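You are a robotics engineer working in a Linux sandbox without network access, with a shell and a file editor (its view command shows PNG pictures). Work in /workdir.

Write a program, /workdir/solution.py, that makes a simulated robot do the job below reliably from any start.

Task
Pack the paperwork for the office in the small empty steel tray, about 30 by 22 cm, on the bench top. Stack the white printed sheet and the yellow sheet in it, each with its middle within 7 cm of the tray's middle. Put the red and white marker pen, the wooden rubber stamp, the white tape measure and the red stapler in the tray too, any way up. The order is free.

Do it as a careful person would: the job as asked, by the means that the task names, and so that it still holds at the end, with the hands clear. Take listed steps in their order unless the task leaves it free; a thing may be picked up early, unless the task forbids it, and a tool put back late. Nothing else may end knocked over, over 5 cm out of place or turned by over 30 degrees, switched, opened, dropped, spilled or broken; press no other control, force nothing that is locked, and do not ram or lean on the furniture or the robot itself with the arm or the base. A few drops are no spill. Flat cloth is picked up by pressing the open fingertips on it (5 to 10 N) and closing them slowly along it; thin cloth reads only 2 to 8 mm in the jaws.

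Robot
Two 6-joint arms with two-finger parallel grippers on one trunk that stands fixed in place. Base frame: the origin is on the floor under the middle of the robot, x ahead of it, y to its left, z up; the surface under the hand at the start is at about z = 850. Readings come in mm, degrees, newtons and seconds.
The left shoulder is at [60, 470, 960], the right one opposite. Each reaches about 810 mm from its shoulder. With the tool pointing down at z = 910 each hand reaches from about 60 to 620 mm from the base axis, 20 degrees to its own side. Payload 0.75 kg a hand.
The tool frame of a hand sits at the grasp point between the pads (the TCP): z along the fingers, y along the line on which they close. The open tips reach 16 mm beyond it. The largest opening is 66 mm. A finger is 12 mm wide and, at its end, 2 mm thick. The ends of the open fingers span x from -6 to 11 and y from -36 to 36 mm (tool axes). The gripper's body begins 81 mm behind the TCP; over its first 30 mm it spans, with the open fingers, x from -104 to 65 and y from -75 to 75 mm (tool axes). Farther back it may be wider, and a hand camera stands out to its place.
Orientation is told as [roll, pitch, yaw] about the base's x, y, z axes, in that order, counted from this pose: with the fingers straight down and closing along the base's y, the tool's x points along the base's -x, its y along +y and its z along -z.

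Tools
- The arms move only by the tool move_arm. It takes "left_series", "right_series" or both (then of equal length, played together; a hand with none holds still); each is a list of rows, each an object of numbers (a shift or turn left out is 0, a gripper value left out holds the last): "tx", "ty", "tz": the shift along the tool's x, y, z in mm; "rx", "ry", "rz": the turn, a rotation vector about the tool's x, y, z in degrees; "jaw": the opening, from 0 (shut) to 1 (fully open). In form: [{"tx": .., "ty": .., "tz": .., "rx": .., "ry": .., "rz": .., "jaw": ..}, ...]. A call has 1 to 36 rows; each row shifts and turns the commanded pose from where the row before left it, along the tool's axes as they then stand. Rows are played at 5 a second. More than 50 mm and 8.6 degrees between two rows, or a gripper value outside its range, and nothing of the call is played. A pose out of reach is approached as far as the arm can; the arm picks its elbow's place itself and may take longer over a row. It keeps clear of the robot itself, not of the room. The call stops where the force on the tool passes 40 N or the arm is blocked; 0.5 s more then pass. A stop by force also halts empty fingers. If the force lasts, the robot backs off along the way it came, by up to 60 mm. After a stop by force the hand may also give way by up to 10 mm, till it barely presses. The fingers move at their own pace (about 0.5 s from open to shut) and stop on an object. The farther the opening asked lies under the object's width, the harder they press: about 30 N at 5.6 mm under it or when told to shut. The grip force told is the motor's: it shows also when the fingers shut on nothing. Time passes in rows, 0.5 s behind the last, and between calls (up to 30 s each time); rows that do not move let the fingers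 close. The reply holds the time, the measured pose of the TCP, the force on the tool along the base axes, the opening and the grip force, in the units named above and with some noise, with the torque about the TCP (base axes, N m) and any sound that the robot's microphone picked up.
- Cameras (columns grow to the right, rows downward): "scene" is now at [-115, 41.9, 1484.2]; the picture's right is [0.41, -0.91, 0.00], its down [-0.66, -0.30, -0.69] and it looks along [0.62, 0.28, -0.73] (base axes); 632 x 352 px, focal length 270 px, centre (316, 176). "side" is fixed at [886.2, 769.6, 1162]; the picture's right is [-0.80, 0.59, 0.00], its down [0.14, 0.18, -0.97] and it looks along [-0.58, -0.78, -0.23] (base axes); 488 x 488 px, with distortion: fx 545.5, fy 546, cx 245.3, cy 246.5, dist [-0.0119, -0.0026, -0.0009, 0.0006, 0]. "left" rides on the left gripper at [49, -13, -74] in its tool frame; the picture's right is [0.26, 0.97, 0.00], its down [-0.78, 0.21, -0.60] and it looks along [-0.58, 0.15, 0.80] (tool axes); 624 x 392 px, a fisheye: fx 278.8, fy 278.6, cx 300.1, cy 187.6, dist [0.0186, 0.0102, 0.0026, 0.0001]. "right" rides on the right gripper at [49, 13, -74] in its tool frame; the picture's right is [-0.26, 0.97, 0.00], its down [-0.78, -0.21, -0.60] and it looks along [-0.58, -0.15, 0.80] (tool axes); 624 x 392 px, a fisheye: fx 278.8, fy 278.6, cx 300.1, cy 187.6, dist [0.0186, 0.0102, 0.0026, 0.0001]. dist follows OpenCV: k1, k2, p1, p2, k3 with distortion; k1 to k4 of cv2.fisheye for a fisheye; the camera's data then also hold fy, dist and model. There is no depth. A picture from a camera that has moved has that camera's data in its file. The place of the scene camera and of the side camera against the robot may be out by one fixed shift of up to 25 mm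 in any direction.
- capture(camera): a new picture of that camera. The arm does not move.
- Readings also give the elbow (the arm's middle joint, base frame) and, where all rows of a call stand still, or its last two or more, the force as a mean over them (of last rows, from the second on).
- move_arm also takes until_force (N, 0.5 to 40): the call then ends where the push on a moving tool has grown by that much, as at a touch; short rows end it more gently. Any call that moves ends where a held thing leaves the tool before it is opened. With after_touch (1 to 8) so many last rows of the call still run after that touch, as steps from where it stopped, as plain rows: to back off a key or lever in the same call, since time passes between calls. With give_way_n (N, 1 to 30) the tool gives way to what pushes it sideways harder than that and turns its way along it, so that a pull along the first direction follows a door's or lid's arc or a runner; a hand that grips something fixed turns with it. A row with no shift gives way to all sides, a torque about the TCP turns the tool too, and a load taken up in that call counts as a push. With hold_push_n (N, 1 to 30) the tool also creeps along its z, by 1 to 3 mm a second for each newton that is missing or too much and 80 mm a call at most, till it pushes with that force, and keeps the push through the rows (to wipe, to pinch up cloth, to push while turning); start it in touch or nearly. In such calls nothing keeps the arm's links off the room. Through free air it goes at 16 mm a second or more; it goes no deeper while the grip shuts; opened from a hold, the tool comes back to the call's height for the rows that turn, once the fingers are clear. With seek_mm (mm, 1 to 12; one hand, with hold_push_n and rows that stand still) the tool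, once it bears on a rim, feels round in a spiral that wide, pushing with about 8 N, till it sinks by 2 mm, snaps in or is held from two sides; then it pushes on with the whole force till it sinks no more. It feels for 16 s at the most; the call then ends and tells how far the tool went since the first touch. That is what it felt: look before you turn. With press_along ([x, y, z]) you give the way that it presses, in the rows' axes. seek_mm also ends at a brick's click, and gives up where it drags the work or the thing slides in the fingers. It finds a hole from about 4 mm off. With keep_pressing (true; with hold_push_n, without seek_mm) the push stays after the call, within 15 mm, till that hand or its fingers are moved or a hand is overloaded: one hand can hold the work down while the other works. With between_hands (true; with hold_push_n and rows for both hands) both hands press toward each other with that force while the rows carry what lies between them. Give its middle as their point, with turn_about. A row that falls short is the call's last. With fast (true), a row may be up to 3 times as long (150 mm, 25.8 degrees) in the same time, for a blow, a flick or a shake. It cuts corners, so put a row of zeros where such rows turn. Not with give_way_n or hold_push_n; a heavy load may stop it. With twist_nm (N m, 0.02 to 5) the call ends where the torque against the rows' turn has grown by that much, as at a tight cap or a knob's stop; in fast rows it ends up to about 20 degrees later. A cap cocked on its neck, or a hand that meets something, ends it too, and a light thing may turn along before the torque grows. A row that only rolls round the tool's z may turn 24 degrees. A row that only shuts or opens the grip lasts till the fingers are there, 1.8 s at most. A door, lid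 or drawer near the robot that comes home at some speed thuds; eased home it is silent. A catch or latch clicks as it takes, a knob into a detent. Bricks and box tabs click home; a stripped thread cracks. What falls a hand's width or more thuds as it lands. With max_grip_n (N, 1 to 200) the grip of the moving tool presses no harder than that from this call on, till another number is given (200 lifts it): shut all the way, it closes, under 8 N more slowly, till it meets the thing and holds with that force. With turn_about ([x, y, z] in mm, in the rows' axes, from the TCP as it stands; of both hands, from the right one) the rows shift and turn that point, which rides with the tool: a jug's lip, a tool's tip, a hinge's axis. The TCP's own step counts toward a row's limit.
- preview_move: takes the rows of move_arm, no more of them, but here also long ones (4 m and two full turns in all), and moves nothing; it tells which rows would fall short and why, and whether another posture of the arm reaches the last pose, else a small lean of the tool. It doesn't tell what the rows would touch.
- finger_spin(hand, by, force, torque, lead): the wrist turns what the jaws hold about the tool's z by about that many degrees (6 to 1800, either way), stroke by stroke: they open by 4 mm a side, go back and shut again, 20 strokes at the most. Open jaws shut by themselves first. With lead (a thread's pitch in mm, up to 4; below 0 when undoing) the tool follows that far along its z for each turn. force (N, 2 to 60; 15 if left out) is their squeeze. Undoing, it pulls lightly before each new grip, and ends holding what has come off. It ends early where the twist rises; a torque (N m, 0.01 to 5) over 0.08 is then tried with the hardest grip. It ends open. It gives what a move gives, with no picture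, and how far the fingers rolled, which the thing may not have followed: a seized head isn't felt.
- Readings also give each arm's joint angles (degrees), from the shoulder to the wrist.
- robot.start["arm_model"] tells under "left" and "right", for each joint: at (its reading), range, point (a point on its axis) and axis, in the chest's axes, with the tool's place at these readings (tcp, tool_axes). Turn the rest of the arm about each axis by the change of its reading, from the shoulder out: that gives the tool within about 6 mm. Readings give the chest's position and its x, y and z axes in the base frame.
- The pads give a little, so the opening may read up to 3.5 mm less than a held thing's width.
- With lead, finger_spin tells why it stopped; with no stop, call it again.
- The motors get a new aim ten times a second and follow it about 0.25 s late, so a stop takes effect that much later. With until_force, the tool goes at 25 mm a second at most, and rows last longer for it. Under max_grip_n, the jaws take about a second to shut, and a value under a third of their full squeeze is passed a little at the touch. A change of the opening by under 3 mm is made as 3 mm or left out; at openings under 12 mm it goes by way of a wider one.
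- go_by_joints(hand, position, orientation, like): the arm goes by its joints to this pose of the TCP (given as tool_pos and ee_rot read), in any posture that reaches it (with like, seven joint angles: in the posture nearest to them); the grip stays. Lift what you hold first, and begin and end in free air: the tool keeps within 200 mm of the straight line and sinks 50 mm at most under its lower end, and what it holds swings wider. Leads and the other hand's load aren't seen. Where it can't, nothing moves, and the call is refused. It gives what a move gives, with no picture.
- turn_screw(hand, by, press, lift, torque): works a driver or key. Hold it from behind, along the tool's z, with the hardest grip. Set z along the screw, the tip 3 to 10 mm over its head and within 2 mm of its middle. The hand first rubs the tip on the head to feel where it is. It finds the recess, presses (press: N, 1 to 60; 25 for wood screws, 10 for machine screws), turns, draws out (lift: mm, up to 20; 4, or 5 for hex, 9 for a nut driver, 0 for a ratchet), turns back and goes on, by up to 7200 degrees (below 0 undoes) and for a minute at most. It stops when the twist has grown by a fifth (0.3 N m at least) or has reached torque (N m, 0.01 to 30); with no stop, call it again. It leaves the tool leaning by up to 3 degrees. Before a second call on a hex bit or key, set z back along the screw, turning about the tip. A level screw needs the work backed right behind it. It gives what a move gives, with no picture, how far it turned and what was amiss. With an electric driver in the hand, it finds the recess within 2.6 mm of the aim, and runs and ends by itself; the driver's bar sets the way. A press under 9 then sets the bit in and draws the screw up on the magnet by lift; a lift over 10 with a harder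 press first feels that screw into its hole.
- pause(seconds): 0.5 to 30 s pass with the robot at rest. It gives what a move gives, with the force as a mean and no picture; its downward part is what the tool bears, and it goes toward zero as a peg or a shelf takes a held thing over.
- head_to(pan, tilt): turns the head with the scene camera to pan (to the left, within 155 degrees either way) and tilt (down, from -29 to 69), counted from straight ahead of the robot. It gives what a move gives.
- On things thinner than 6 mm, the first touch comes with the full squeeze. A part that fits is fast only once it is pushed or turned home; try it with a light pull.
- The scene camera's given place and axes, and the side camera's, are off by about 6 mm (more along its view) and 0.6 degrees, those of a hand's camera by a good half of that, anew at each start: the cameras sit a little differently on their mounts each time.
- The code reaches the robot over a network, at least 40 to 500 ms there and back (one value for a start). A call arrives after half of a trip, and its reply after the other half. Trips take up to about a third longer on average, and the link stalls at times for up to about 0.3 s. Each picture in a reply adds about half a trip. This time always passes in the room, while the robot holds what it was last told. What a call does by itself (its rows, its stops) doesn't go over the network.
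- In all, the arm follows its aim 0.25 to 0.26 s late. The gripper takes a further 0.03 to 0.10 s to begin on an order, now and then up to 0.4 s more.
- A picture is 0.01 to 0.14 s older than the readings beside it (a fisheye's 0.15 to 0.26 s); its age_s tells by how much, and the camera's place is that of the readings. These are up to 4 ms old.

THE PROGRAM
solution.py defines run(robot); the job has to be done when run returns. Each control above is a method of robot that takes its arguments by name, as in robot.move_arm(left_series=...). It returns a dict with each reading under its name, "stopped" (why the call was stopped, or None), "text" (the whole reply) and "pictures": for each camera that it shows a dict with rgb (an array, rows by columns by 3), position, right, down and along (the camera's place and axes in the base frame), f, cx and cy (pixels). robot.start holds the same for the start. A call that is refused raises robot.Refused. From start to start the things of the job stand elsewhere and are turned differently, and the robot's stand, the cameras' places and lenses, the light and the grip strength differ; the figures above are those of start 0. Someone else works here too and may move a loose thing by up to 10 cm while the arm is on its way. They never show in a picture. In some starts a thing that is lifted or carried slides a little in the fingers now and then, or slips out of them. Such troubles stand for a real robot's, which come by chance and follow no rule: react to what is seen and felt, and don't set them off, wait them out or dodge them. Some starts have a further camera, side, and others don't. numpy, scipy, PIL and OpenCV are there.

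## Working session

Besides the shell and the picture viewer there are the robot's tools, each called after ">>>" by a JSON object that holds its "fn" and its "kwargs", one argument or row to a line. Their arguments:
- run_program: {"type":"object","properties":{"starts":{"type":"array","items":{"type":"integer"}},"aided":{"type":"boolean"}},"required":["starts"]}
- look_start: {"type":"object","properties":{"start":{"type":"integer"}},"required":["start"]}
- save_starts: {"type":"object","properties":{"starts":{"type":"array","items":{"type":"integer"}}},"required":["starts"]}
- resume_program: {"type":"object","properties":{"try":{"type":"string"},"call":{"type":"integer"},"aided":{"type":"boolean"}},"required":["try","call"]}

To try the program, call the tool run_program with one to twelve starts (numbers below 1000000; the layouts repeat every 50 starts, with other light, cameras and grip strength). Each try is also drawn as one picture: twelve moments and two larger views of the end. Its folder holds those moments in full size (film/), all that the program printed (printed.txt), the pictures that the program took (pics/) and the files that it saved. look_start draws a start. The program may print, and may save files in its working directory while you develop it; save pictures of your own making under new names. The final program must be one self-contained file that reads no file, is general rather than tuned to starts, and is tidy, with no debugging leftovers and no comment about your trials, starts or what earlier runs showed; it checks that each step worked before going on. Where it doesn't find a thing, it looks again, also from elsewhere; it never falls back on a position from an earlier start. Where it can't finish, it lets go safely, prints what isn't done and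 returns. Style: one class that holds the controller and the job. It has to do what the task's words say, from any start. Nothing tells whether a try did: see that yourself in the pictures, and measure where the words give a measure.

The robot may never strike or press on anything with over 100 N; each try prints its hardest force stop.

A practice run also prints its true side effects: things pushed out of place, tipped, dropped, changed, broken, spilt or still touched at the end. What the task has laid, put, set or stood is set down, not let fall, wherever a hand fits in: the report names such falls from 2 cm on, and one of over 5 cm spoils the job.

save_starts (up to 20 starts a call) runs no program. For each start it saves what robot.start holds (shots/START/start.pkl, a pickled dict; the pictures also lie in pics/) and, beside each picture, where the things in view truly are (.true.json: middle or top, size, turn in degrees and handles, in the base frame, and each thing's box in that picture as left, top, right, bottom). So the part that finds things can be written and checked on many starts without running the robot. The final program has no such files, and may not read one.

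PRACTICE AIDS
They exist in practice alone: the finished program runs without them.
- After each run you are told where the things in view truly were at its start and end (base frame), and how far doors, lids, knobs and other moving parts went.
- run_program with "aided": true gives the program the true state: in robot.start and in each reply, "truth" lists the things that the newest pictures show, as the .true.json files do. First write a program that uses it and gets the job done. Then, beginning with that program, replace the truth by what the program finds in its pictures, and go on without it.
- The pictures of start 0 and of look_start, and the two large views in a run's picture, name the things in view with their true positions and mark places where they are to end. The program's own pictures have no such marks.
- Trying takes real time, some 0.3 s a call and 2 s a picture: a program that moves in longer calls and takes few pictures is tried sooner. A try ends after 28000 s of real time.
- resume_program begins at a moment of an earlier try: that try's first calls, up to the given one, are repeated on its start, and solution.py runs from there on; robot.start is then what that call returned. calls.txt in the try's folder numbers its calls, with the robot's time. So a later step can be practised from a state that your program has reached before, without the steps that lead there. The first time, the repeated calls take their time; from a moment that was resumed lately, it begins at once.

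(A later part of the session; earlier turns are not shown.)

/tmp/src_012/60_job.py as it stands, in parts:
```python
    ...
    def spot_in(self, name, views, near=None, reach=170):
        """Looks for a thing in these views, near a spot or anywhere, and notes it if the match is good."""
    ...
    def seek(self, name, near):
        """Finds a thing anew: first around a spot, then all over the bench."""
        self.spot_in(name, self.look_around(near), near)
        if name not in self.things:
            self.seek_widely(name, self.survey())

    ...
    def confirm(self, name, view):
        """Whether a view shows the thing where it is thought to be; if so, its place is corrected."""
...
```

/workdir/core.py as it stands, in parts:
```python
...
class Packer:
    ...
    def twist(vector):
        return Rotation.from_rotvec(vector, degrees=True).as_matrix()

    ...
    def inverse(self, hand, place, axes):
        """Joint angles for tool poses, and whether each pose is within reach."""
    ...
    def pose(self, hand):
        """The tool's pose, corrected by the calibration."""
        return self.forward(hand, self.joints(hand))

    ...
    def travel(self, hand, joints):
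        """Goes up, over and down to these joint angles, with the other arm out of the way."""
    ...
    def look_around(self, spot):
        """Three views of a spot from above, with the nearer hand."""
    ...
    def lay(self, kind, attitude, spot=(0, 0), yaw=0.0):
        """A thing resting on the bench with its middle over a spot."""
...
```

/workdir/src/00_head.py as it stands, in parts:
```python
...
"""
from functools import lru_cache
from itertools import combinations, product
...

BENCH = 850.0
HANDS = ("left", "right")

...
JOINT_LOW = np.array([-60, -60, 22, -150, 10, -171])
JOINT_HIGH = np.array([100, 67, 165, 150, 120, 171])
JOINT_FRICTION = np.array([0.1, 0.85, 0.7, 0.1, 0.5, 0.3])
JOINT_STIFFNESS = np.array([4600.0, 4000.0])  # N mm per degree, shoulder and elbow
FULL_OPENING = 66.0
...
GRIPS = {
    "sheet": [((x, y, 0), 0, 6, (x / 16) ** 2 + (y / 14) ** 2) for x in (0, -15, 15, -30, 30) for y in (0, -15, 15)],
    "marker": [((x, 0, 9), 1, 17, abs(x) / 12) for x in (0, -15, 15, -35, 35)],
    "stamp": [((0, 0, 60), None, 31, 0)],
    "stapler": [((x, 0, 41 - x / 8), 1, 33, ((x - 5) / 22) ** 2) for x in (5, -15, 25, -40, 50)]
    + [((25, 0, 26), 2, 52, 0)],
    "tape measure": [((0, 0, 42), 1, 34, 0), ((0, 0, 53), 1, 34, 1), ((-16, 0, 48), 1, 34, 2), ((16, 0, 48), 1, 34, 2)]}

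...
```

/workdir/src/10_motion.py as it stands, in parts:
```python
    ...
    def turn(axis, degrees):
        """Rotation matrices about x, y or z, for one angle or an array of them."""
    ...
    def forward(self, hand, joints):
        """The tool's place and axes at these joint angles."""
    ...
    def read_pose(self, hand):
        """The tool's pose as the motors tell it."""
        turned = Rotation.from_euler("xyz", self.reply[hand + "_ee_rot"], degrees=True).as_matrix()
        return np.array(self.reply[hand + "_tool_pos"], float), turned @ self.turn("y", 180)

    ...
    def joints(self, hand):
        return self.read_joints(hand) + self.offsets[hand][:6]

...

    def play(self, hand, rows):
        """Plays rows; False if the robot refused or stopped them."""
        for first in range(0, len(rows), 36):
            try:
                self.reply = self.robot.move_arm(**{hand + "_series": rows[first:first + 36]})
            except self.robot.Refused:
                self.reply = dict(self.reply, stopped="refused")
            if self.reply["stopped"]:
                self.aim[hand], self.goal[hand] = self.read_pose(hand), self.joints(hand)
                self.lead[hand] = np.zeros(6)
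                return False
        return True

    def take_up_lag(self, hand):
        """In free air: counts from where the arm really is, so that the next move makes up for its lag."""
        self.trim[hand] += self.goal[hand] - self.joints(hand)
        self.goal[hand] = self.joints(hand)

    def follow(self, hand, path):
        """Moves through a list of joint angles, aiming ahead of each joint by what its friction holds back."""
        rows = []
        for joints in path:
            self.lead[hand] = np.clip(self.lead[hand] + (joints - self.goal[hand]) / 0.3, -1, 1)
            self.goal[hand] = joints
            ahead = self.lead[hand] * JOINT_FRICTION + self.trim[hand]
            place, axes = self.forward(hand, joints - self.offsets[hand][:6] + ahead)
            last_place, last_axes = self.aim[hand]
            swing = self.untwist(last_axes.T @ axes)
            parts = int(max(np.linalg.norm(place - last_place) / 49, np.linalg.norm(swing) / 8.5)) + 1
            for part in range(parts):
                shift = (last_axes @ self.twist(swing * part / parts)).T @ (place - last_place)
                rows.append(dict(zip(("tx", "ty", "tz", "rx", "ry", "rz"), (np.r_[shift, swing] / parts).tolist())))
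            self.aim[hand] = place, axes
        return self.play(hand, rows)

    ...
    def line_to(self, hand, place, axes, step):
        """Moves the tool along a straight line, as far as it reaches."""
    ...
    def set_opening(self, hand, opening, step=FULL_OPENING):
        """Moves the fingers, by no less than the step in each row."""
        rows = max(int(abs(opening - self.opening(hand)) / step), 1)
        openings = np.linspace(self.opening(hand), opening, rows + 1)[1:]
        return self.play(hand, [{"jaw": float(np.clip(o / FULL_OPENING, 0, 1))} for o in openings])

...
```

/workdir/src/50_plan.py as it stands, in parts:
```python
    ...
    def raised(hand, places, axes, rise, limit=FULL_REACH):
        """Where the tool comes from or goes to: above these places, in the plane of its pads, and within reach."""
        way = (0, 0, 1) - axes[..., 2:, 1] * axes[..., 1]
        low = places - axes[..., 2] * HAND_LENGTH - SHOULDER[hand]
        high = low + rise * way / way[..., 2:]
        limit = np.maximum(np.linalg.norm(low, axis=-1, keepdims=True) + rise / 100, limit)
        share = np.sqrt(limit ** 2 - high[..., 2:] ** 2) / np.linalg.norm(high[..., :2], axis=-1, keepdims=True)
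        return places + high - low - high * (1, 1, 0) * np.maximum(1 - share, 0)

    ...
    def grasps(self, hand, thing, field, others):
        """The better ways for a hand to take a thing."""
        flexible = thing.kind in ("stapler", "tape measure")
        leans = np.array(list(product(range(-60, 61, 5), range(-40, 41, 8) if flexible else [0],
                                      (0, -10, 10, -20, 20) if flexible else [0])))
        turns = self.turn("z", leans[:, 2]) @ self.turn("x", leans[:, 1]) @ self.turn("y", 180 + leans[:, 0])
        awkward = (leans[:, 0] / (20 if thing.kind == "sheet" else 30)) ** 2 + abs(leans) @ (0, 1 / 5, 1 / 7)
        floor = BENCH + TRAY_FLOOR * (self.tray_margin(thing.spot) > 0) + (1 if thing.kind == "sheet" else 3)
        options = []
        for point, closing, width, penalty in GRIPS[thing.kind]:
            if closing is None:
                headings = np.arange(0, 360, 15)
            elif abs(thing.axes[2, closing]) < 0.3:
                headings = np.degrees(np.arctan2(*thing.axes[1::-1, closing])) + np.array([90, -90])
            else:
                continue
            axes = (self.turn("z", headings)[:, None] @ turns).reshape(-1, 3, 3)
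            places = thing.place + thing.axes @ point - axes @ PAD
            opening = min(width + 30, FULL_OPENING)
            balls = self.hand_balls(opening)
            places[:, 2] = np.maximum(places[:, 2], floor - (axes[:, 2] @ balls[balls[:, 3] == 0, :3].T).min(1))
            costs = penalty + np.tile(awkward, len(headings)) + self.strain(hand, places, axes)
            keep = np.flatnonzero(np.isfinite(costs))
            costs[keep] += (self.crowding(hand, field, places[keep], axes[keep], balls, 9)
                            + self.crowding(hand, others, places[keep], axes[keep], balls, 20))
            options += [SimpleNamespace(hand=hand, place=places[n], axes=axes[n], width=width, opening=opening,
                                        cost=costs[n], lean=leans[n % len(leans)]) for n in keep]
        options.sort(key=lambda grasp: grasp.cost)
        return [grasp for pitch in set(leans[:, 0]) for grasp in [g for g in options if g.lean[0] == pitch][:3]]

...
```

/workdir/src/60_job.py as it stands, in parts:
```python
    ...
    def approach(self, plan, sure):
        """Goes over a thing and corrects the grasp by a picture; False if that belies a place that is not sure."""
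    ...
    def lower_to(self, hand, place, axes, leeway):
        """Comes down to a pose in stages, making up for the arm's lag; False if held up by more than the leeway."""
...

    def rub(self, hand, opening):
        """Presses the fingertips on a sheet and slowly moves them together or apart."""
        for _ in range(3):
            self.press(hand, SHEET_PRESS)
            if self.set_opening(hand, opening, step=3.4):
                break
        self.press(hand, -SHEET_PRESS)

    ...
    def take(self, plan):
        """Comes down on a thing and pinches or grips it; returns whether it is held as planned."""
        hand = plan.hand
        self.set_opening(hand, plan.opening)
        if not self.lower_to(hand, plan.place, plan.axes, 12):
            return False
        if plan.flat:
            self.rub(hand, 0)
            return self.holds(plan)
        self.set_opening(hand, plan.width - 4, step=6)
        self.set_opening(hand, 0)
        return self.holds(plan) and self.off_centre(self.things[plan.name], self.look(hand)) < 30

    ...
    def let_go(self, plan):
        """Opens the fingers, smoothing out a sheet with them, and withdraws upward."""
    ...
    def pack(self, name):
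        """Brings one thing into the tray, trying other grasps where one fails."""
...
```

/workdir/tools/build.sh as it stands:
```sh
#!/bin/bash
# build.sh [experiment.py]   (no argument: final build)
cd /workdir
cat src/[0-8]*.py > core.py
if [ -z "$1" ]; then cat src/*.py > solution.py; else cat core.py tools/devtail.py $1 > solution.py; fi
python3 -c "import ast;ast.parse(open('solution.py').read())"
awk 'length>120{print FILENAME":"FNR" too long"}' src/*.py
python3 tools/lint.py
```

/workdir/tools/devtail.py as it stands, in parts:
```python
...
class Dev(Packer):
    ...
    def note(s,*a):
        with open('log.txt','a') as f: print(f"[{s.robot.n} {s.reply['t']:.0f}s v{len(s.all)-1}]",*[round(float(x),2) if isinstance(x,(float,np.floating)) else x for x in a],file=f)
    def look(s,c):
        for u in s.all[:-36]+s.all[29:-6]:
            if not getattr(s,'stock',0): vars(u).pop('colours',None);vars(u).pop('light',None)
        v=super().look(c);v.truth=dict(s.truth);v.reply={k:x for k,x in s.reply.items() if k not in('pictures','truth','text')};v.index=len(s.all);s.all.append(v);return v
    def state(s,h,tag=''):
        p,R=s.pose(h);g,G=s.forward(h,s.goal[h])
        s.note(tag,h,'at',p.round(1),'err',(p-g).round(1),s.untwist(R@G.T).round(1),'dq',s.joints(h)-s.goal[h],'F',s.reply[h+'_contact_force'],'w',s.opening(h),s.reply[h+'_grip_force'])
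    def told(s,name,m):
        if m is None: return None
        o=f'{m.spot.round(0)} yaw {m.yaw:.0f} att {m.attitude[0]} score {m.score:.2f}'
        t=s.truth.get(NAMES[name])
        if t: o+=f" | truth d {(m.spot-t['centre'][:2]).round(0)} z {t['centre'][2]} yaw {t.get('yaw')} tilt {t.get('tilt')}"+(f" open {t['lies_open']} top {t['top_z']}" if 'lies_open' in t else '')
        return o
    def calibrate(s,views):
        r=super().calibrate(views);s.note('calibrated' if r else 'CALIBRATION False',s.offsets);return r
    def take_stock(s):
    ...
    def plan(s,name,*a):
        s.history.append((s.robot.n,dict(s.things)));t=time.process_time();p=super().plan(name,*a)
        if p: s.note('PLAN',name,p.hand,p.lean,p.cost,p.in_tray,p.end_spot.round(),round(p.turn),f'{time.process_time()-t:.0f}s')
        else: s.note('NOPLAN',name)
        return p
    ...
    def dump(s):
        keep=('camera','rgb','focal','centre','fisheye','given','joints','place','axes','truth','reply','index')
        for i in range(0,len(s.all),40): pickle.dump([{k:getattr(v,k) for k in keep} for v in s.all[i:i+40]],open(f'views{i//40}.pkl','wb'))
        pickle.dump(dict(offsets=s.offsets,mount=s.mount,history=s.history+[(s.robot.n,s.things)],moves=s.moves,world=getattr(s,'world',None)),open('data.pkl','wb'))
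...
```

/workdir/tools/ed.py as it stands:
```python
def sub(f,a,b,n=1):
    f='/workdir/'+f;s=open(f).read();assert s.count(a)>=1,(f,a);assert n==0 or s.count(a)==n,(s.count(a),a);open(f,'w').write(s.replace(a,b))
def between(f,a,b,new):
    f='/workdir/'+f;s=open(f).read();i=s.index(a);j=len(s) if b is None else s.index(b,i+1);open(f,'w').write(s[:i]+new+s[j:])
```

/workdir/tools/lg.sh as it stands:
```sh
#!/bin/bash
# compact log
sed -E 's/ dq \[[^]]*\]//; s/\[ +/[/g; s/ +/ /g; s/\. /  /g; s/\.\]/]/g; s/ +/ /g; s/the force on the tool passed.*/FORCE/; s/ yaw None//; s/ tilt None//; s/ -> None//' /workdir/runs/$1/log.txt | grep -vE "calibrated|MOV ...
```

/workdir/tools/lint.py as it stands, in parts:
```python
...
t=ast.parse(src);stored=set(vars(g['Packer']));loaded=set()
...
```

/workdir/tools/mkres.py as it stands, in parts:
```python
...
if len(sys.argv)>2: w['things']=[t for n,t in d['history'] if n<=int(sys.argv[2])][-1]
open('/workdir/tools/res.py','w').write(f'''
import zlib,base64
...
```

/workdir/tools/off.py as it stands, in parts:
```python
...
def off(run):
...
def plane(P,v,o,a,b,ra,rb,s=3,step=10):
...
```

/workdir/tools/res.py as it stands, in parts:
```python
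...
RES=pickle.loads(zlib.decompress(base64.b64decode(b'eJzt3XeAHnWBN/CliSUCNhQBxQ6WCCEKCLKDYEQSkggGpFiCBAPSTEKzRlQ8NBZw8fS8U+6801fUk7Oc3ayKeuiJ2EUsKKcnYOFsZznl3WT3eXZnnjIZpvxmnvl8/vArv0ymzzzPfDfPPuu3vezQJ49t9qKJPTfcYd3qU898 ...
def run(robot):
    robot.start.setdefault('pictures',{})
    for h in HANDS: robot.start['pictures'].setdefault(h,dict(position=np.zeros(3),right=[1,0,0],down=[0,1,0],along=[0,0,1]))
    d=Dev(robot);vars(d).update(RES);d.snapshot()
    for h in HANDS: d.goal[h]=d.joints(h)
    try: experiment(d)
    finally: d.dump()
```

```bash
cd /workdir
python3 - <<'EOF'
import sys;sys.path.insert(0,'tools')
from ed import *
sub('src/10_motion.py','''            place, axes = self.forward(hand, joints - self.offsets[hand][:6] + ahead)
''','''            aim = np.clip(joints - self.offsets[hand][:6] + ahead, JOINT_LOW - JOINT_SPARE, JOINT_HIGH + JOINT_SPARE)
            place, axes = self.forward(hand, aim)
''')
sub('src/00_head.py','''JOINT_FRICTION =''','''JOINT_SPARE = 2.8
JOINT_FRICTION =''')
sub('src/10_motion.py','''    def take_up_lag(self, hand):''','''    def anchor(self, hand):
        """In free air: states the aim absolutely, as rows that fall short leave the robot counting from elsewhere."""
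        place, axes = self.aim[hand]
        angles = Rotation.from_matrix(axes @ self.turn("y", 180)).as_euler("xyz", degrees=True)
        with suppress(self.robot.Refused):
            self.reply = self.robot.go_by_joints(hand=hand, position=place.tolist(), orientation=angles.tolist(),
                                                 like=list(self.reply[hand + "_joint angles"]))
            self.went_through(hand)

    def take_up_lag(self, hand):''')
sub('src/10_motion.py','''            if self.reply["stopped"]:
                self.aim[hand], self.goal[hand] = self.read_pose(hand), self.joints(hand)
                self.lead[hand] = np.zeros(6)
                return False
        return True
''','''            if not self.went_through(hand):
                return False
        return True
''')
sub('src/10_motion.py','''    def play(self, hand, rows):''','''    def went_through(self, hand):
        """Whether the last call ran to its end; after a stop, moves count from where the arm is."""
        if self.reply["stopped"]:
            self.aim[hand], self.goal[hand], self.lead[hand] = self.read_pose(hand), self.joints(hand), np.zeros(6)
        return not self.reply["stopped"]

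    def play(self, hand, rows):''')
sub('src/00_head.py','from functools','from contextlib import suppress\nfrom functools')
sub('src/60_job.py','''            return False
        if not self.confirm(plan.name, self.look(hand)):''','''            return False
        self.anchor(hand)
        self.set_opening(hand, plan.opening)
        if not self.confirm(plan.name, self.look(hand)):''')
sub('src/60_job.py','''        hand = plan.hand
        self.set_opening(hand, plan.opening)
        if not self.lower_to''','''        hand = plan.hand
        if not self.lower_to''')
sub('src/60_job.py','self.look(hand)) < 30','self.look(hand)) <= 30')
EOF
cat > tools/reslog.py <<'EOF'
"""reslog.py RUN -> tools/res.py: resume header that takes the calibration from the log and looks anew"""
import sys,re
l=[x for x in open(f'/workdir/runs/{sys.argv[1]}/log.txt') if 'calibrated' in x][0]
o=l[l.index('{'):].strip().replace('array','np.array')
open('/workdir/tools/res.py','w').write(f'''
def run(robot):
    robot.start['pictures']={{h:robot.capture(camera=h)['pictures'][h] for h in HANDS}}
    d=Dev(robot);d.offsets={o}
    for h in HANDS: d.goal[h]=d.joints(h)
    try: experiment(d)
    finally: d.dump()
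''')
EOF
python3 tools/reslog.py 015_start16
cat > /tmp/x2.py <<'EOF'
def experiment(d):
    name='tape measure';d.front=270
    d.things['tray']=d.lay('tray',(0,0),(440,149),0)
    spot=np.array([548,373.])
    for x in (-20,-13,0,-25):
        d.spot_in(name,d.look_around(spot),spot,170);spot=d.things[name].spot
        GRIPS[name]=[((x,0,30),2,61,0)]
        p=d.plan(name,[])
        if p is None: continue
        d.approach(p,True);h=p.hand
        d.note('x',x,d.told(name,d.things[name]))
        ok=d.take(p);d.look(h)
        if ok:
            d.line_to(h,p.place+(0,0,14),p.axes,7);d.take_up_lag(h);d.line_to(h,p.place+(0,0,24),p.axes,7);d.state(h,'up')
            d.reply=d.robot.pause(seconds=8);d.look(h);d.state(h,'later');d.note(d.told(name,d.things[name]))
            d.lower_to(h,p.place,p.axes,99)
        d.let_go(p)
EOF
tools/build.sh "tools/res.py /tmp/x2.py"
```

```text
(no output)
```

>>> {"fn": "resume_program", "kwargs": {
  "try": "015_start16",
  "call": 141,
  "aided": true
}}

```text
start 16: the program ran to its end; ended at 470 s after 68 calls; force stops 0; side effects: tape measure was dropped, not set down; tape measure was let fall 8 cm into its place; picture: runs/018_start16/film.png
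truly, at the start (base frame, mm): cube test sheet middle [410.0, -90.0, 850.0], its own corners [[493.0, 8.0, 850.0], [345.0, 21.0, 850.0], [327.0, -188.0, 850.0], [475.0, -201.0, 850.0]], 100% lying open; sample tray middle [440.0, 150.0, 872.0], turned 0.0 degrees; delivery note middle [410.0, 390.0, 850.0], its own corners [[471.0, 503.0, 850.0], [324.0, 485.0, 850.0], [349.0, 277.0, 850.0], [496.0, 295.0, 850.0]], 100% lying open; marker pen middle [514.0, -328.0, 859.0], turned 21.0 degrees; rubber stamp middle [405.0, -275.0, 889.0], turned 61.0 degrees; stapler middle [604.0, -5.0, 866.0], turned 172.0 degrees; tape measure middle [617.0, 379.0, 883.0], turned -139.0 degrees; rebound hammer plunger middle [700.0, 267.0, 875.0], slid to -0.0 (shut 0.0, open 60.0); stapler arm middle [603.0, -5.0, 891.0], turned to -0.0 degrees (shut 0.0, open 9.0); rebound hammer middle [700.0, 420.0, 877.0], turned -90.0 degrees; mould oil pot middle [730.0, 130.0, 872.0], turned -90.0 degrees
truly, at the end (base frame, mm): cube test sheet middle [427.0, 171.0, 857.0], its own corners [[537.0, 110.0, 854.0], [517.0, 256.0, 855.0], [318.0, 235.0, 854.0], [331.0, 87.0, 854.0]], 100% lying open; sample tray middle [440.0, 150.0, 872.0], turned 0.0 degrees; delivery note middle [442.0, 150.0, 872.0], its own corners [[505.0, 80.0, 908.0], [530.0, 215.0, 858.0], [370.0, 218.0, 913.0], [356.0, 83.0, 861.0]], 72% lying open; marker pen middle [514.0, -328.0, 859.0], turned 21.0 degrees; rubber stamp middle [405.0, -275.0, 889.0], turned 61.0 degrees; stapler middle [604.0, -5.0, 866.0], turned 172.0 degrees; tape measure middle [553.0, 346.0, 866.0], turned -128.0 degrees; rebound hammer middle [700.0, 420.0, 877.0], turned -90.0 degrees; rebound hammer plunger middle [700.0, 267.0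, 875.0], slid to -0.0 (shut 0.0, open 60.0); probe thermometer middle [340.0, -670.0, 860.0], turned -90.0 degrees; mould oil pot middle [730.0, 130.0, 872.0], turned -90.0 degrees; ultrasonic pulse tester sliding probe middle [870.0, 244.0, 914.0], slid to 0.0 (shut 0.0, open 46.0); cover meter middle [450.0, -731.0, 893.0], turned -90.0 degrees; mould of fresh concrete middle [640.0, -550.0, 906.0], turned -90.0 degrees; stapler arm middle [603.0, -5.0, 891.0], turned to -0.0 degrees (shut 0.0, open 9.0); mould of fresh concrete middle [640.0, -720.0, 906.0], turned -90.0 degrees
truly, parts that move: rebound hammer plunger slides from 0 (shut) to 60 (open) mm: -0 at the start, -0 to -0 on the way, -0 at the end; stapler arm turns from 0 (shut) to 9 (open) degrees: -0 at the start, -0 to -0 on the way, -0 at the end; bench scale tare button slides from 0 (shut) to 2 (open) mm: -0 at the start, -0 to -0 on the way, -0 at the end; ultrasonic pulse tester sliding probe slides from 0 (shut) to 46 (open) mm: 0 at the start, 0 to 0 on the way, 0 at the end; ultrasonic pulse tester power switch turns from 0 (shut) to 60 (open) degrees: 0 at the start, 0 to 0 on the way, 0 at the end; ultrasonic pulse tester pulse button slides from 0 (shut) to 4 (open) mm: -0 at the start, -0 to -0 on the way, -0 at the end; cube height gauge jaw slides from 0 (shut) to 80 (open) mm: 0.3 at the start, 0.3 to 0.3 on the way, 0.3 at the end; tag printer lid turns from 0 (shut) to 85 (open) degrees: -0 at the start, -0 to -0 on the way, -0 at the end
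```

```bash
cd /workdir && r=$(ls runs | tail -1); echo $r; tools/lg.sh $r 160
```

```text
018_start16
[6 324s v2] spot tape measure True [548 375] yaw 211 att 90 score 0.69 | truth d [0 2] z 866.0 yaw -148.0 tilt 90
[6 324s v2] PLAN tape measure left [-20 -24 -20] 18.38 True [510 149] -31 3s
[10 342s v3] confirm tape measure True [544 375] yaw 209 att 90 score 0.60 | truth d [-4 2] z 866.0 yaw -148.0 tilt 90 shift [-4.5 0 ] [-6 0]
[10 342s v3] x -20 [544 375] yaw 209 att 90 score 0.60 | truth d [-4 2] z 866.0 yaw -148.0 tilt 90
[12 346s v3] down True left at [563.1 384.2 885.3] err [0.6 -0.5 1.4] [0.1 -0.3 -0.4] F [5.3, 0.7, 6.8] w 66.0 0.0
 >> call 13 MOVED tape measure [549.0, 371.0, 866.0] -> [548.0, 351.0, 866.0] yaw -147.0 -> -128.0 tilt 90
[14 349s v3] held False left at [568.3 386.2 898.4] err [5.7 1.5 14.5] [-0.4 -2.4 0.8] F [-1.9, 3.1, 13.1] w 0.0 18.6
[24 370s v7] spot tape measure True [544 352] yaw 233 att 90 score 0.69 | truth d [-2 2] z 866.0 yaw -127.0 tilt 90
[24 370s v7] PLAN tape measure left [15 0 0] 24.65 True [468 177] -53 3s
[28 384s v8] confirm tape measure True [546 349] yaw 235 att 90 score 0.67 | truth d [-0 -1] z 866.0 yaw -127.0 tilt 90 shift [1.5 -3 ] [2 -2]
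[28 384s v8] x -13 [546 349] yaw 235 att 90 score 0.67 | truth d [-0 -1] z 866.0 yaw -127.0 tilt 90
[30 388s v8] down False left at [559.6 361.8 896.8] err [2.4 0.5 24.2] [-0.5 -1.8 0.8] F [11.8, 1.1, 36.1] w 66.0 0.2
[30 388s v8] held False left at [559.6 361.8 896.8] err [2.4 0.5 24.2] [-0.5 -1.8 0.8] F [11.8, 1.1, 36.1] w 66.0 0.2
[40 405s v12] spot tape measure True [547 350] yaw 232 att 90 score 0.67 | truth d [-2 2] z 866.0 yaw -128.0 tilt 90
[40 405s v12] PLAN tape measure left [-5 0 0] 24.43 True [510 177] -22 3s
[44 423s v13] confirm tape measure True [547 346] yaw 234 att 90 score 0.59 | truth d [-2 -2] z 866.0 yaw -128.0 tilt 90 shift [0 -4.5] [0 -4]
[44 423s v13] x 0 [547 346] yaw 234 att 90 score 0.59 | truth d [-2 -2] z 866.0 yaw -128.0 tilt 90
[46 427s v13] down False left at [553.4 345.9 899.3] err [3.1 0.3 25.6] [-0.4 -2.3 -0.3] F [7.3, -1.9, 35.2] w 66.0 0.1
[46 427s v13] held False left at [553.4 345.9 899.3] err [3.1 0.3 25.6] [-0.4 -2.3 -0.3] F [7.3, -1.9, 35.2] w 66.0 0.1
[56 444s v17] spot tape measure True [550 349] yaw 232 att 90 score 0.67 | truth d [-2 2] z 866.0 yaw -128.0 tilt 90
[56 444s v17] PLAN tape measure left [20 0 0] 8.86 True [440 177] -52 3s
[60 461s v18] confirm tape measure True [552 348] yaw 232 att 90 score 0.70 | truth d [-0 0] z 866.0 yaw -128.0 tilt 90 shift [1.5 -1.5] [2 -2]
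[60 461s v18] x -25 [552 348] yaw 232 att 90 score 0.70 | truth d [-0 0] z 866.0 yaw -128.0 tilt 90
 >> call 61 MOVED tape measure [553.0, 346.0, 869.0] -> [558.0, 342.0, 877.0] yaw -128.0 -> -128.0 tilt 69
[62 465s v18] down False left at [577.8 363.6 893.1] err [6.5 -5.4 20.7] [-1.2 -3.1 -0.2] F [21.2, -3.6, 24.4] w 66.0 0.8
[62 465s v18] held False left at [577.8 363.6 893.1] err [6.5 -5.4 20.7] [-1.2 -3.1 -0.2] F [21.2, -3.6, 24.4] w 66.0 0.8
 >> call 64 MOVED tape measure [558.0, 342.0, 877.0] -> [553.0, 346.0, 866.0] yaw -128.0 -> -128.0 tilt 90
```

```bash
cd /workdir; cat tools/vw.py; python3 - <<'EOF'
import sys;sys.path.insert(0,'tools')
from off import *
P,V=off('018_start16')
ims=[]
for i in (0,1,2,5,6,7):
    v=V[i];t=v.truth['tape measure'];c=np.array(t['centre'],float)
    # rectified on the top face, in the tape's axes
    a=np.radians(t['yaw']);ex=np.array([np.cos(a),np.sin(a),0]);ey=np.array([-np.sin(a),np.cos(a),0])
    ims.append(plane(P,v,c+(0,0,16),ex,ey,(-60,60),(-60,60),s=3))
im=np.vstack([np.hstack(ims[:3]),np.hstack(ims[3:])])
cv2.imwrite('view/m.png',im[:,:,::-1])
EOF
```

```text
import sys; sys.path.insert(0,'/workdir/tools')
from lib import *
cols=int(sys.argv[1]);sc=float(sys.argv[2]);ims=[]
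for a in sys.argv[3:]:
    if 'start' in a: V=pickle.load(open(f'/workdir/runs/{a}/data.pkl','rb'))['views'];r=a;continue
    lo,_,hi=a.partition('-')
    for i in range(int(lo),int(hi or lo)+1):
        im=V[i]['rgb'];f=sc*392/max(im.shape[0],392);im=cv2.resize(im,None,fx=f,fy=f,interpolation=cv2.INTER_AREA if f<1 else cv2.INTER_CUBIC);cv2.putText(im,f'{r[9:]}:{i}',(3,14),0,0.5,(0,255,0),1);ims.append(im)
mont(ims,cols)
```

View /workdir/view/m.png

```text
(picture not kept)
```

```bash
cd /workdir && python3 - <<'EOF'
import sys;sys.path.insert(0,'tools')
from ed import *
sub('src/00_head.py','''    "tape measure": [((0, 0, 42), 1, 34, 0), ((0, 0, 53), 1, 34, 1), ((-16, 0, 48), 1, 34, 2), ((16, 0, 48), 1, 34, 2)]}''',
'''    "tape measure": [((0, 0, 42), 1, 34, 0), ((0, 0, 53), 1, 34, 1), ((-16, 0, 48), 1, 34, 2), ((16, 0, 48), 1, 34, 2),
                     ((0, 0, 32), 2, 64, 0)]}''')
sub('src/00_head.py','BENCH = 850.0\n','BENCH, UP = 850.0, np.array([0.0, 0.0, 1.0])\n')
sub('src/50_plan.py','''flexible = thing.kind in ("stapler", "tape measure")''','''flexible = thing.kind in ("stapler", "tape measure") and thing.attitude == (0, 0)''')
sub('src/50_plan.py','way = (0, 0, 1) - axes','way = UP - axes')
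sub('src/60_job.py','''    def rub(self''','''    def edge_in(self, plan):
        """Gets the fingers round a thing that barely fits: one comes down first and pushes it, the other follows."""
        hand, way = plan.hand, self.things[plan.name].axes[:, 2]
        tilted = self.twist(12 * np.cross(way, UP)) @ plan.axes
        if not self.lower_to(hand, plan.place - 12 * way + 25 * UP, tilted, 6):
            return False
        for push, rise, axes in ((2, 25, tilted), (12, 18, plan.axes), (18, 0, plan.axes)):
            self.line_to(hand, plan.place + push * way + rise * UP, axes, 4)
        return self.pose(hand)[0][2] < plan.place[2] + 10

    def rub(self''')
sub('src/60_job.py','''        hand = plan.hand
        if not self.lower_to(hand, plan.place, plan.axes, 12):
''','''        hand, tight = plan.hand, plan.width > FULL_OPENING - 6
        if not (self.edge_in(plan) if tight else self.lower_to(hand, plan.place, plan.axes, 12)):
''')
EOF
cat > /tmp/x2.py <<'EOF'
def experiment(d):
    name='tape measure';d.front=270
    d.things['tray']=d.lay('tray',(0,0),(440,149),0)
    spot=np.array([548,373.])
    for x in range(3):
        d.spot_in(name,d.look_around(spot),spot,170);spot=d.things[name].spot
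        p=d.plan(name,[])
        if p is None: continue
        d.approach(p,True);h=p.hand
        ok=d.take(p);d.look(h)
        if ok:
            d.line_to(h,p.place+(0,0,14),p.axes,7);d.take_up_lag(h);d.line_to(h,p.place+(-10,0,24),d.turn('z',35)@p.axes,7);d.state(h,'up')
            d.look(h);d.note(d.told(name,d.things[name]))
            d.lower_to(h,p.place,d.turn('z',35)@p.axes,99)
        d.let_go(p)
    d.seek(name,spot);d.pack(name)
EOF
tools/build.sh "tools/res.py /tmp/x2.py"
```

```text
(no output)
```

>>> {"fn": "resume_program", "kwargs": {
  "try": "015_start16",
  "call": 141,
  "aided": true
}}

```text
start 16: the program ran to its end; ended at 771 s after 210 calls; force stops 5, the hardest at 43 N; side effects: none; picture: runs/019_start16/film.png
truly, at the start (base frame, mm): cube test sheet middle [410.0, -90.0, 850.0], its own corners [[493.0, 8.0, 850.0], [345.0, 21.0, 850.0], [327.0, -188.0, 850.0], [475.0, -201.0, 850.0]], 100% lying open; sample tray middle [440.0, 150.0, 872.0], turned 0.0 degrees; delivery note middle [410.0, 390.0, 850.0], its own corners [[471.0, 503.0, 850.0], [324.0, 485.0, 850.0], [349.0, 277.0, 850.0], [496.0, 295.0, 850.0]], 100% lying open; marker pen middle [514.0, -328.0, 859.0], turned 21.0 degrees; rubber stamp middle [405.0, -275.0, 889.0], turned 61.0 degrees; stapler middle [604.0, -5.0, 866.0], turned 172.0 degrees; tape measure middle [617.0, 379.0, 883.0], turned -139.0 degrees; rebound hammer plunger middle [700.0, 267.0, 875.0], slid to -0.0 (shut 0.0, open 60.0); stapler arm middle [603.0, -5.0, 891.0], turned to -0.0 degrees (shut 0.0, open 9.0); rebound hammer middle [700.0, 420.0, 877.0], turned -90.0 degrees; mould oil pot middle [730.0, 130.0, 872.0], turned -90.0 degrees
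truly, at the end (base frame, mm): cube test sheet middle [427.0, 171.0, 857.0], its own corners [[537.0, 110.0, 854.0], [517.0, 256.0, 855.0], [318.0, 235.0, 854.0], [331.0, 87.0, 854.0]], 100% lying open; sample tray middle [440.0, 150.0, 872.0], turned 0.0 degrees; delivery note middle [442.0, 150.0, 872.0], its own corners [[505.0, 80.0, 908.0], [530.0, 215.0, 858.0], [370.0, 218.0, 913.0], [356.0, 83.0, 861.0]], 72% lying open; marker pen middle [514.0, -328.0, 859.0], turned 21.0 degrees; rubber stamp middle [405.0, -275.0, 889.0], turned 61.0 degrees; stapler middle [604.0, -5.0, 866.0], turned 172.0 degrees; tape measure middle [483.0, 506.0, 866.0], turned -150.0 degrees; probe thermometer middle [340.0, -670.0, 860.0], turned -90.0 degrees; rebound hammer middle [700.0, 420.0, 877.0], turned -90.0 degrees; cover meter middle [450.0, -731.0, 893.0], turned -90.0 degrees; mould of fresh concrete middle [640.0, -550.0, 906.0], turned -90.0 degrees; rebound hammer plunger middle [700.0, 267.0, 875.0], slid to -0.0 (shut 0.0, open 60.0); duster middle [415.0, 815.0, 863.0], its own corners [[477.0, 887.0, 852.0], [487.0, 812.0, 856.0], [332.0, 773.0, 851.0], [366.0, 868.0, 851.0]], 36% lying open; mould of fresh concrete middle [640.0, -720.0, 906.0], turned -90.0 degrees; concrete cube middle [400.0, -900.0, 900.0], turned -90.0 degrees; bench scale tare button middle [744.0, -410.0, 914.0], slid to -0.0 (shut 0.0, open 2.0)
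truly, parts that move: rebound hammer plunger slides from 0 (shut) to 60 (open) mm: -0 at the start, -0 to -0 on the way, -0 at the end; stapler arm turns from 0 (shut) to 9 (open) degrees: -0 at the start, -0 to -0 on the way, -0 at the end; bench scale tare button slides from 0 (shut) to 2 (open) mm: -0 at the start, -0 to -0 on the way, -0 at the end; ultrasonic pulse tester sliding probe slides from 0 (shut) to 46 (open) mm: 0 at the start, 0 to 0 on the way, 0 at the end; ultrasonic pulse tester pulse button slides from 0 (shut) to 4 (open) mm: -0 at the start, -0 to -0 on the way, -0 at the end
```

```bash
cd /workdir && r=$(ls runs | tail -1); echo $r; tools/lg.sh $r 150
```

```text
019_start16
[6 324s v2] spot tape measure True [547 375] yaw 212 att 90 score 0.69 | truth d [-1 2] z 866.0 yaw -148.0 tilt 90
[6 324s v2] PLAN tape measure left [0 0 0] 22.0 True [510 177] -17 2s
[10 336s v3] confirm tape measure True [550 376] yaw 210 att 90 score 0.68 | truth d [2 4] z 866.0 yaw -148.0 tilt 90 shift [3 1.5] [2 2]
[12 340s v3] down True left at [554.1 364 896.9] err [0 -0.4 -1.6] [0.1 0.2 -0.2] F [7.5, -3.1, 6.4] w 66.0 0.0
 >> call 12 MOVED tape measure [548.0, 373.0, 866.0] -> [544.0, 380.0, 866.0] yaw -148.0 -> -149.0 tilt 90
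[15 346s v3] held False left at [544 382 898.6] err [4.9 -8.4 25.1] [-0.9 -2.9 -0.5] F [10.9, -8.0, 33.2] w 65.7 0.0
[25 362s v7] spot tape measure True [541 388] yaw 212 att 90 score 0.68 | truth d [0 2] z 866.0 yaw -149.0 tilt 90
[25 362s v7] PLAN tape measure left [0 0 0] 22.0 True [510 177] -17 2s
[30 381s v8] confirm tape measure True [544 391] yaw 210 att 90 score 0.68 | truth d [3 5] z 866.0 yaw -149.0 tilt 90 shift [3 3] [2 2]
[32 385s v8] down True left at [548.2 377 896.7] err [0 -1.8 -1.8] [0 -0.3 -0 ] F [6.4, -1.5, 7.2] w 66.0 0.0
 >> call 32 MOVED tape measure [541.0, 386.0, 866.0] -> [537.0, 393.0, 866.0] yaw -149.0 -> -150.0 tilt 90
[35 391s v8] held False left at [537.8 395.8 898.6] err [4.6 -9.1 25.1] [-0.6 -2.9 -0.4] F [8.8, -8.0, 35.7] w 65.8 0.1
[45 407s v12] spot tape measure True [534 401] yaw 210 att 90 score 0.68 | truth d [0 2] z 866.0 yaw -150.0 tilt 90
[45 407s v12] PLAN tape measure left [-10 0 0] 22.11 True [510 177] -30 2s
[49 422s v13] confirm tape measure True [532 398] yaw 212 att 90 score 0.61 | truth d [-2 -1] z 866.0 yaw -150.0 tilt 90 shift [-1.5 -3 ] [-2 -4]
[51 425s v13] down True left at [539.6 387.9 897.9] err [-1 -0.3 -1 ] [-0.1 -0.2 0 ] F [5.6, -2.5, 5.4] w 66.0 0.1
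 >> call 51 MOVED tape measure [534.0, 399.0, 866.0] -> [530.0, 405.0, 866.0] yaw -150.0 -> -150.0 tilt 90
[54 431s v13] held False left at [529.8 405.9 899.9] err [5.3 -7.7 26 ] [-0.4 -3.5 -1.1] F [7.5, -8.6, 37.1] w 66.0 0.0
[64 450s v17] spot tape measure True [527 414] yaw 210 att 90 score 0.69 | truth d [-1 1] z 866.0 yaw -151.0 tilt 90
[64 450s v17] PLAN tape measure left [-10 0 0] 22.11 True [510 177] -30 2s
[68 462s v18] confirm tape measure True [530 416] yaw 215 att 90 score 0.68 | truth d [2 2] z 866.0 yaw -151.0 tilt 90 shift [3 1.5] [4 2]
[70 466s v18] down True left at [536 404.4 896.6] err [0.2 0.1 -2.2] [-0.1 -0.2 -0.1] F [9.0, -1.6, 5.5] w 66.0 0.1
 >> call 70 MOVED tape measure [528.0, 413.0, 866.0] -> [522.0, 419.0, 866.0] yaw -151.0 -> -149.0 tilt 90
 >> call 72 MOVED tape measure [521.0, 420.0, 866.0] -> [521.0, 424.0, 873.0] yaw -149.0 -> -149.0 tilt 102
[73 472s v18] held False left at [524.3 426.8 898.9] err [5.5 -2.1 25.1] [-0.3 -2.9 0.2] F [13.0, -2.9, 35.9] w 66.0 0.3
 >> call 74 MOVED tape measure [521.0, 424.0, 873.0] -> [518.0, 426.0, 866.0] yaw -149.0 -> -145.0 tilt 90
[82 488s v21] spot tape measure True [517 428] yaw 217 att 90 score 0.68 | truth d [-1 2] z 866.0 yaw -145.0 tilt 90
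[82 488s v21] PLAN tape measure left [15 0 0] 22.25 True [482 177] -37 2s
[86 502s v22] confirm tape measure True [517 425] yaw 217 att 90 score 0.67 | truth d [-1 -1] z 866.0 yaw -145.0 tilt 90 shift [0 -3] [0 -2]
[88 506s v22] down True left at [527 416.5 893.7] err [-0.5 -0.7 -3.9] [-0.1 -0.2 -0.5] F [8.9, -0.8, 5.5] w 66.0 0.0
 !! call 91 move_arm {'stopped': 'stopped in row 7 (left hand): FORCE
[91 512s v22] held False left at [514.9 432.5 899 ] err [0 0 0] [0 0 0] F [-0.2, -0.2, 2.8] w 66.0 0.0
[100 530s v25] spot tape measure True [512 434] yaw 217 att 90 score 0.67 | truth d [-1 2] z 866.0 yaw -144.0 tilt 90
[100 530s v25] PLAN tape measure left [20 0 0] 22.44 True [510 177] -22 2s
[104 542s v26] confirm tape measure True [514 436] yaw 215 att 90 score 0.66 | truth d [0 4] z 866.0 yaw -144.0 tilt 90 shift [1.5 1.5] [2 2]
[106 546s v26] down True left at [515.8 422.2 895.9] err [-1.5 -0.7 -1.5] [-0.1 0.2 -0.2] F [4.1, -1.8, 6.3] w 66.0 0.1
 >> call 106 MOVED tape measure [513.0, 432.0, 866.0] -> [508.0, 439.0, 866.0] yaw -144.0 -> -145.0 tilt 90
[109 552s v26] held False left at [508.4 442.3 897.1] err [8.2 -5.2 24.8] [0.5 -3.4 -2 ] F [5.2, -8.7, 38.0] w 66.0 0.0
 >> call 110 MOVED tape measure [511.0, 445.0, 866.0] -> [506.0, 450.0, 866.0] yaw -147.0 -> -145.0 tilt 90
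[118 568s v29] spot tape measure True [506 452] yaw 216 att 90 score 0.68 | truth d [0 2] z 866.0 yaw -145.0 tilt 90
[118 568s v29] PLAN tape measure left [0 0 0] 22.0 True [510 177] -36 2s
[122 583s v30] confirm tape measure True [504 449] yaw 218 att 90 score 0.60 | truth d [-2 -1] z 866.0 yaw -145.0 tilt 90 shift [-1.5 -3 ] [-2 -4]
[124 586s v30] down True left at [514.7 439.3 896.4] err [0.5 -1.4 -2.1] [0.1 -0.3 -0.2] F [6.3, -0.6, 6.5] w 66.0 0.1
 !! call 127 move_arm {'stopped': 'stopped in row 7 (left hand): FORCE
[127 592s v30] held False left at [502.1 455.7 899.2] err [0 0 0] [0 0 0] F [-3.8, 0.8, 0.6] w 65.8 0.2
[136 610s v33] spot tape measure True [501 458] yaw 217 att 90 score 0.70 | truth d [0 1] z 866.0 yaw -145.0 tilt 90
[136 610s v33] PLAN tape measure left [-20 0 0] 22.44 True [468 177] -37 2s
[140 623s v34] confirm tape measure True [502 460] yaw 212 att 90 score 0.66 | truth d [2 2] z 866.0 yaw -145.0 tilt 90 shift [1.5 1.5] [2 2]
[142 626s v34] down True left at [508.4 448.8 896.5] err [-0.3 0.3 -2.5] [0.2 0.4 -0 ] F [6.1, -1.2, 5.7] w 66.0 0.0
 >> call 142 MOVED tape measure [501.0, 457.0, 866.0] -> [497.0, 463.0, 866.0] yaw -145.0 -> -144.0 tilt 90
 >> call 144 MOVED tape measure [496.0, 464.0, 866.0] -> [495.0, 468.0, 873.0] yaw -144.0 -> -145.0 tilt 102
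 !! call 145 move_arm {'stopped': 'stopped in row 7 (left hand): FORCE
[145 632s v34] held False left at [496.3 470.2 900 ] err [0 0 0] [0 0 0] F [-14.7, -1.4, -1.3] w 66.0 0.3
 >> call 146 MOVED tape measure [495.0, 468.0, 873.0] -> [494.0, 470.0, 866.0] yaw -145.0 -> -144.0 tilt 90
[154 648s v37] spot tape measure True [494 472] yaw 217 att 90 score 0.68 | truth d [0 2] z 866.0 yaw -144.0 tilt 90
[154 648s v37] PLAN tape measure left [-5 0 0] 22.03 True [510 177] -37 2s
[158 663s v38] confirm tape measure True [492 469] yaw 215 att 90 score 0.61 | truth d [-2 -1] z 866.0 yaw -144.0 tilt 90 shift [-1.5 -3 ] [0 -2]
[160 666s v38] down True left at [501.2 459.3 896.1] err [-0.1 -0.6 -2.6] [-0.1 0.1 0.1] F [3.8, -1.6, 5.7] w 66.0 0.0
 !! call 163 move_arm {'stopped': 'stopped in row 7 (left hand): FORCE
[163 672s v38] held False left at [490.1 476.9 899.7] err [0 0 0] [0 0 0] F [-8.6, -0.9, 0.5] w 65.7 0.1
[172 690s v41] spot tape measure True [492 480] yaw 212 att 90 score 0.69 | truth d [1 1] z 866.0 yaw -147.0 tilt 90
[172 690s v41] PLAN tape measure left [15 0 0] 22.25 True [510 177] -32 2s
[176 703s v42] confirm tape measure True [494 482] yaw 210 att 90 score 0.71 | truth d [2 2] z 866.0 yaw -147.0 tilt 90 shift [1.5 1.5] [2 2]
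[178 706s v42] down True left at [496.6 468.2 895.9] err [0 -0.6 -1.7] [0.1 -0.1 -0.3] F [3.9, -1.5, 6.1] w 66.0 0.0
 >> call 178 MOVED tape measure [491.0, 479.0, 866.0] -> [487.0, 485.0, 866.0] yaw -147.0 -> -147.0 tilt 90
 >> call 180 MOVED tape measure [486.0, 488.0, 866.0] -> [491.0, 494.0, 870.0] yaw -149.0 -> -150.0 tilt 97
[181 712s v42] held False left at [491.3 494.5 897.7] err [9.7 -0.2 25 ] [0.9 -3.8 -1.5] F [6.0, -2.1, 35.6] w 66.0 0.1
[190 728s v45] spot tape measure True [487 498] yaw 211 att 90 score 0.69 | truth d [0 2] z 866.0 yaw -150.0 tilt 90
[190 728s v45] PLAN tape measure left [0 0 0] 22.0 True [510 177] -31 2s
[194 743s v46] confirm tape measure True [486 496] yaw 211 att 90 score 0.61 | truth d [-2 0] z 866.0 yaw -150.0 tilt 90 shift [-1.5 -1.5] [-2 -2]
[196 747s v46] down True left at [494.7 486.9 897.3] err [0.5 -0.1 -1.2] [0.5 -0.2 -0.4] F [5.2, -1.1, 6.4] w 66.0 0.0
 >> call 196 MOVED tape measure [487.0, 496.0, 866.0] -> [483.0, 502.0, 866.0] yaw -150.0 -> -149.0 tilt 90
 !! call 199 move_arm {'stopped': 'stopped in row 7 (left hand): FORCE
[199 752s v46] held False left at [485.1 506.2 899.1] err [0 0 0] [0 0 0] F [-10.3, 0.1, -4.1] w 65.9 0.0
[208 771s v49] spot tape measure True [483 508] yaw 210 att 90 score 0.70 | truth d [0 2] z 866.0 yaw -150.0 tilt 90
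```

```bash
cd /workdir
python3 - <<'EOF'
import sys;sys.path.insert(0,'tools')
from ed import *
sub('src/00_head.py',''',
                     ((0, 0, 32), 2, 64, 0)]}''',']}')
sub('src/50_plan.py',''' and thing.attitude == (0, 0)''','')
between('src/60_job.py','    def edge_in','    def rub(','')
sub('src/60_job.py','''        hand, tight = plan.hand, plan.width > FULL_OPENING - 6
        if not (self.edge_in(plan) if tight else self.lower_to(hand, plan.place, plan.axes, 12)):
''','''        hand = plan.hand
        if not self.lower_to(hand, plan.place, plan.axes, 12):
''')
EOF
cat > /tmp/x2.py <<'EOF'
def experiment(d):
    name='tape measure';d.front=270;h='left'
    d.things['tray']=d.lay('tray',(0,0),(440,149),0)
    spot=np.array([548,373.])
    for inside,depth in ((5,6),(7,4),(4,9),(8,9)):
        d.spot_in(name,d.look_around(spot),spot,170);t=d.things[name];spot=t.spot
        if t.attitude[0]==0:
            d.note('UPRIGHT');n=t.axes[:,1]*np.sign(t.axes[1,1]);ax=d.turn('z',t.yaw+(180 if abs((t.yaw+180)%360-180)>90 else 0))@d.turn('y',180)
            p=np.r_[spot,850+68]-35*n;d.travel(h,d.inverse(h,p+70*UP,ax)[0]);d.set_opening(h,0);d.lower_to(h,p,ax,99);d.line_to(h,p+55*n,ax,7);d.line_to(h,p+55*n+70*UP,ax,14);d.set_opening(h,66)
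            d.spot_in(name,d.look_around(spot),spot,170);t=d.things[name];spot=t.spot
            if t.attitude[0]==0: continue
        way=t.axes[:,2];pivot=np.r_[t.place[:2],850]
        ax=np.array([way,np.cross(-UP,way),-UP]).T;corner=np.array([8,0,16.])
        if not d.inverse(h,pivot+50*UP,ax)[1]: ax=ax*(-1,-1,1);corner=np.array([-3,0,16.])
        at=lambda a:pivot+d.twist(a*np.cross(way,UP))@(inside*way+32*UP)-ax@corner
        d.travel(h,d.inverse(h,at(0)+70*UP,ax)[0]);d.set_opening(h,36);d.lower_to(h,at(0)+2*UP,ax,99)
        d.note('try',inside,depth,corner,d.told(name,t))
        d.robot.busy='tape measure'
        for a in (0,20,40,55,70,80):
            d.line_to(h,at(a)-depth*UP,ax,3);d.look('scene');x=d.truth['tape measure'];d.note(a,(d.pose(h)[0]-at(a)).round(),d.reply[h+'_contact_force'][2],x['centre'],x['tilt'])
        d.line_to(h,at(80)-12*way+10*UP,ax,5);d.line_to(h,at(80)-12*way+90*UP,ax,14);d.set_opening(h,66)
    d.spot_in(name,d.look_around(spot),spot,170)
EOF
tools/build.sh "tools/res.py /tmp/x2.py"
```

```text
(no output)
```

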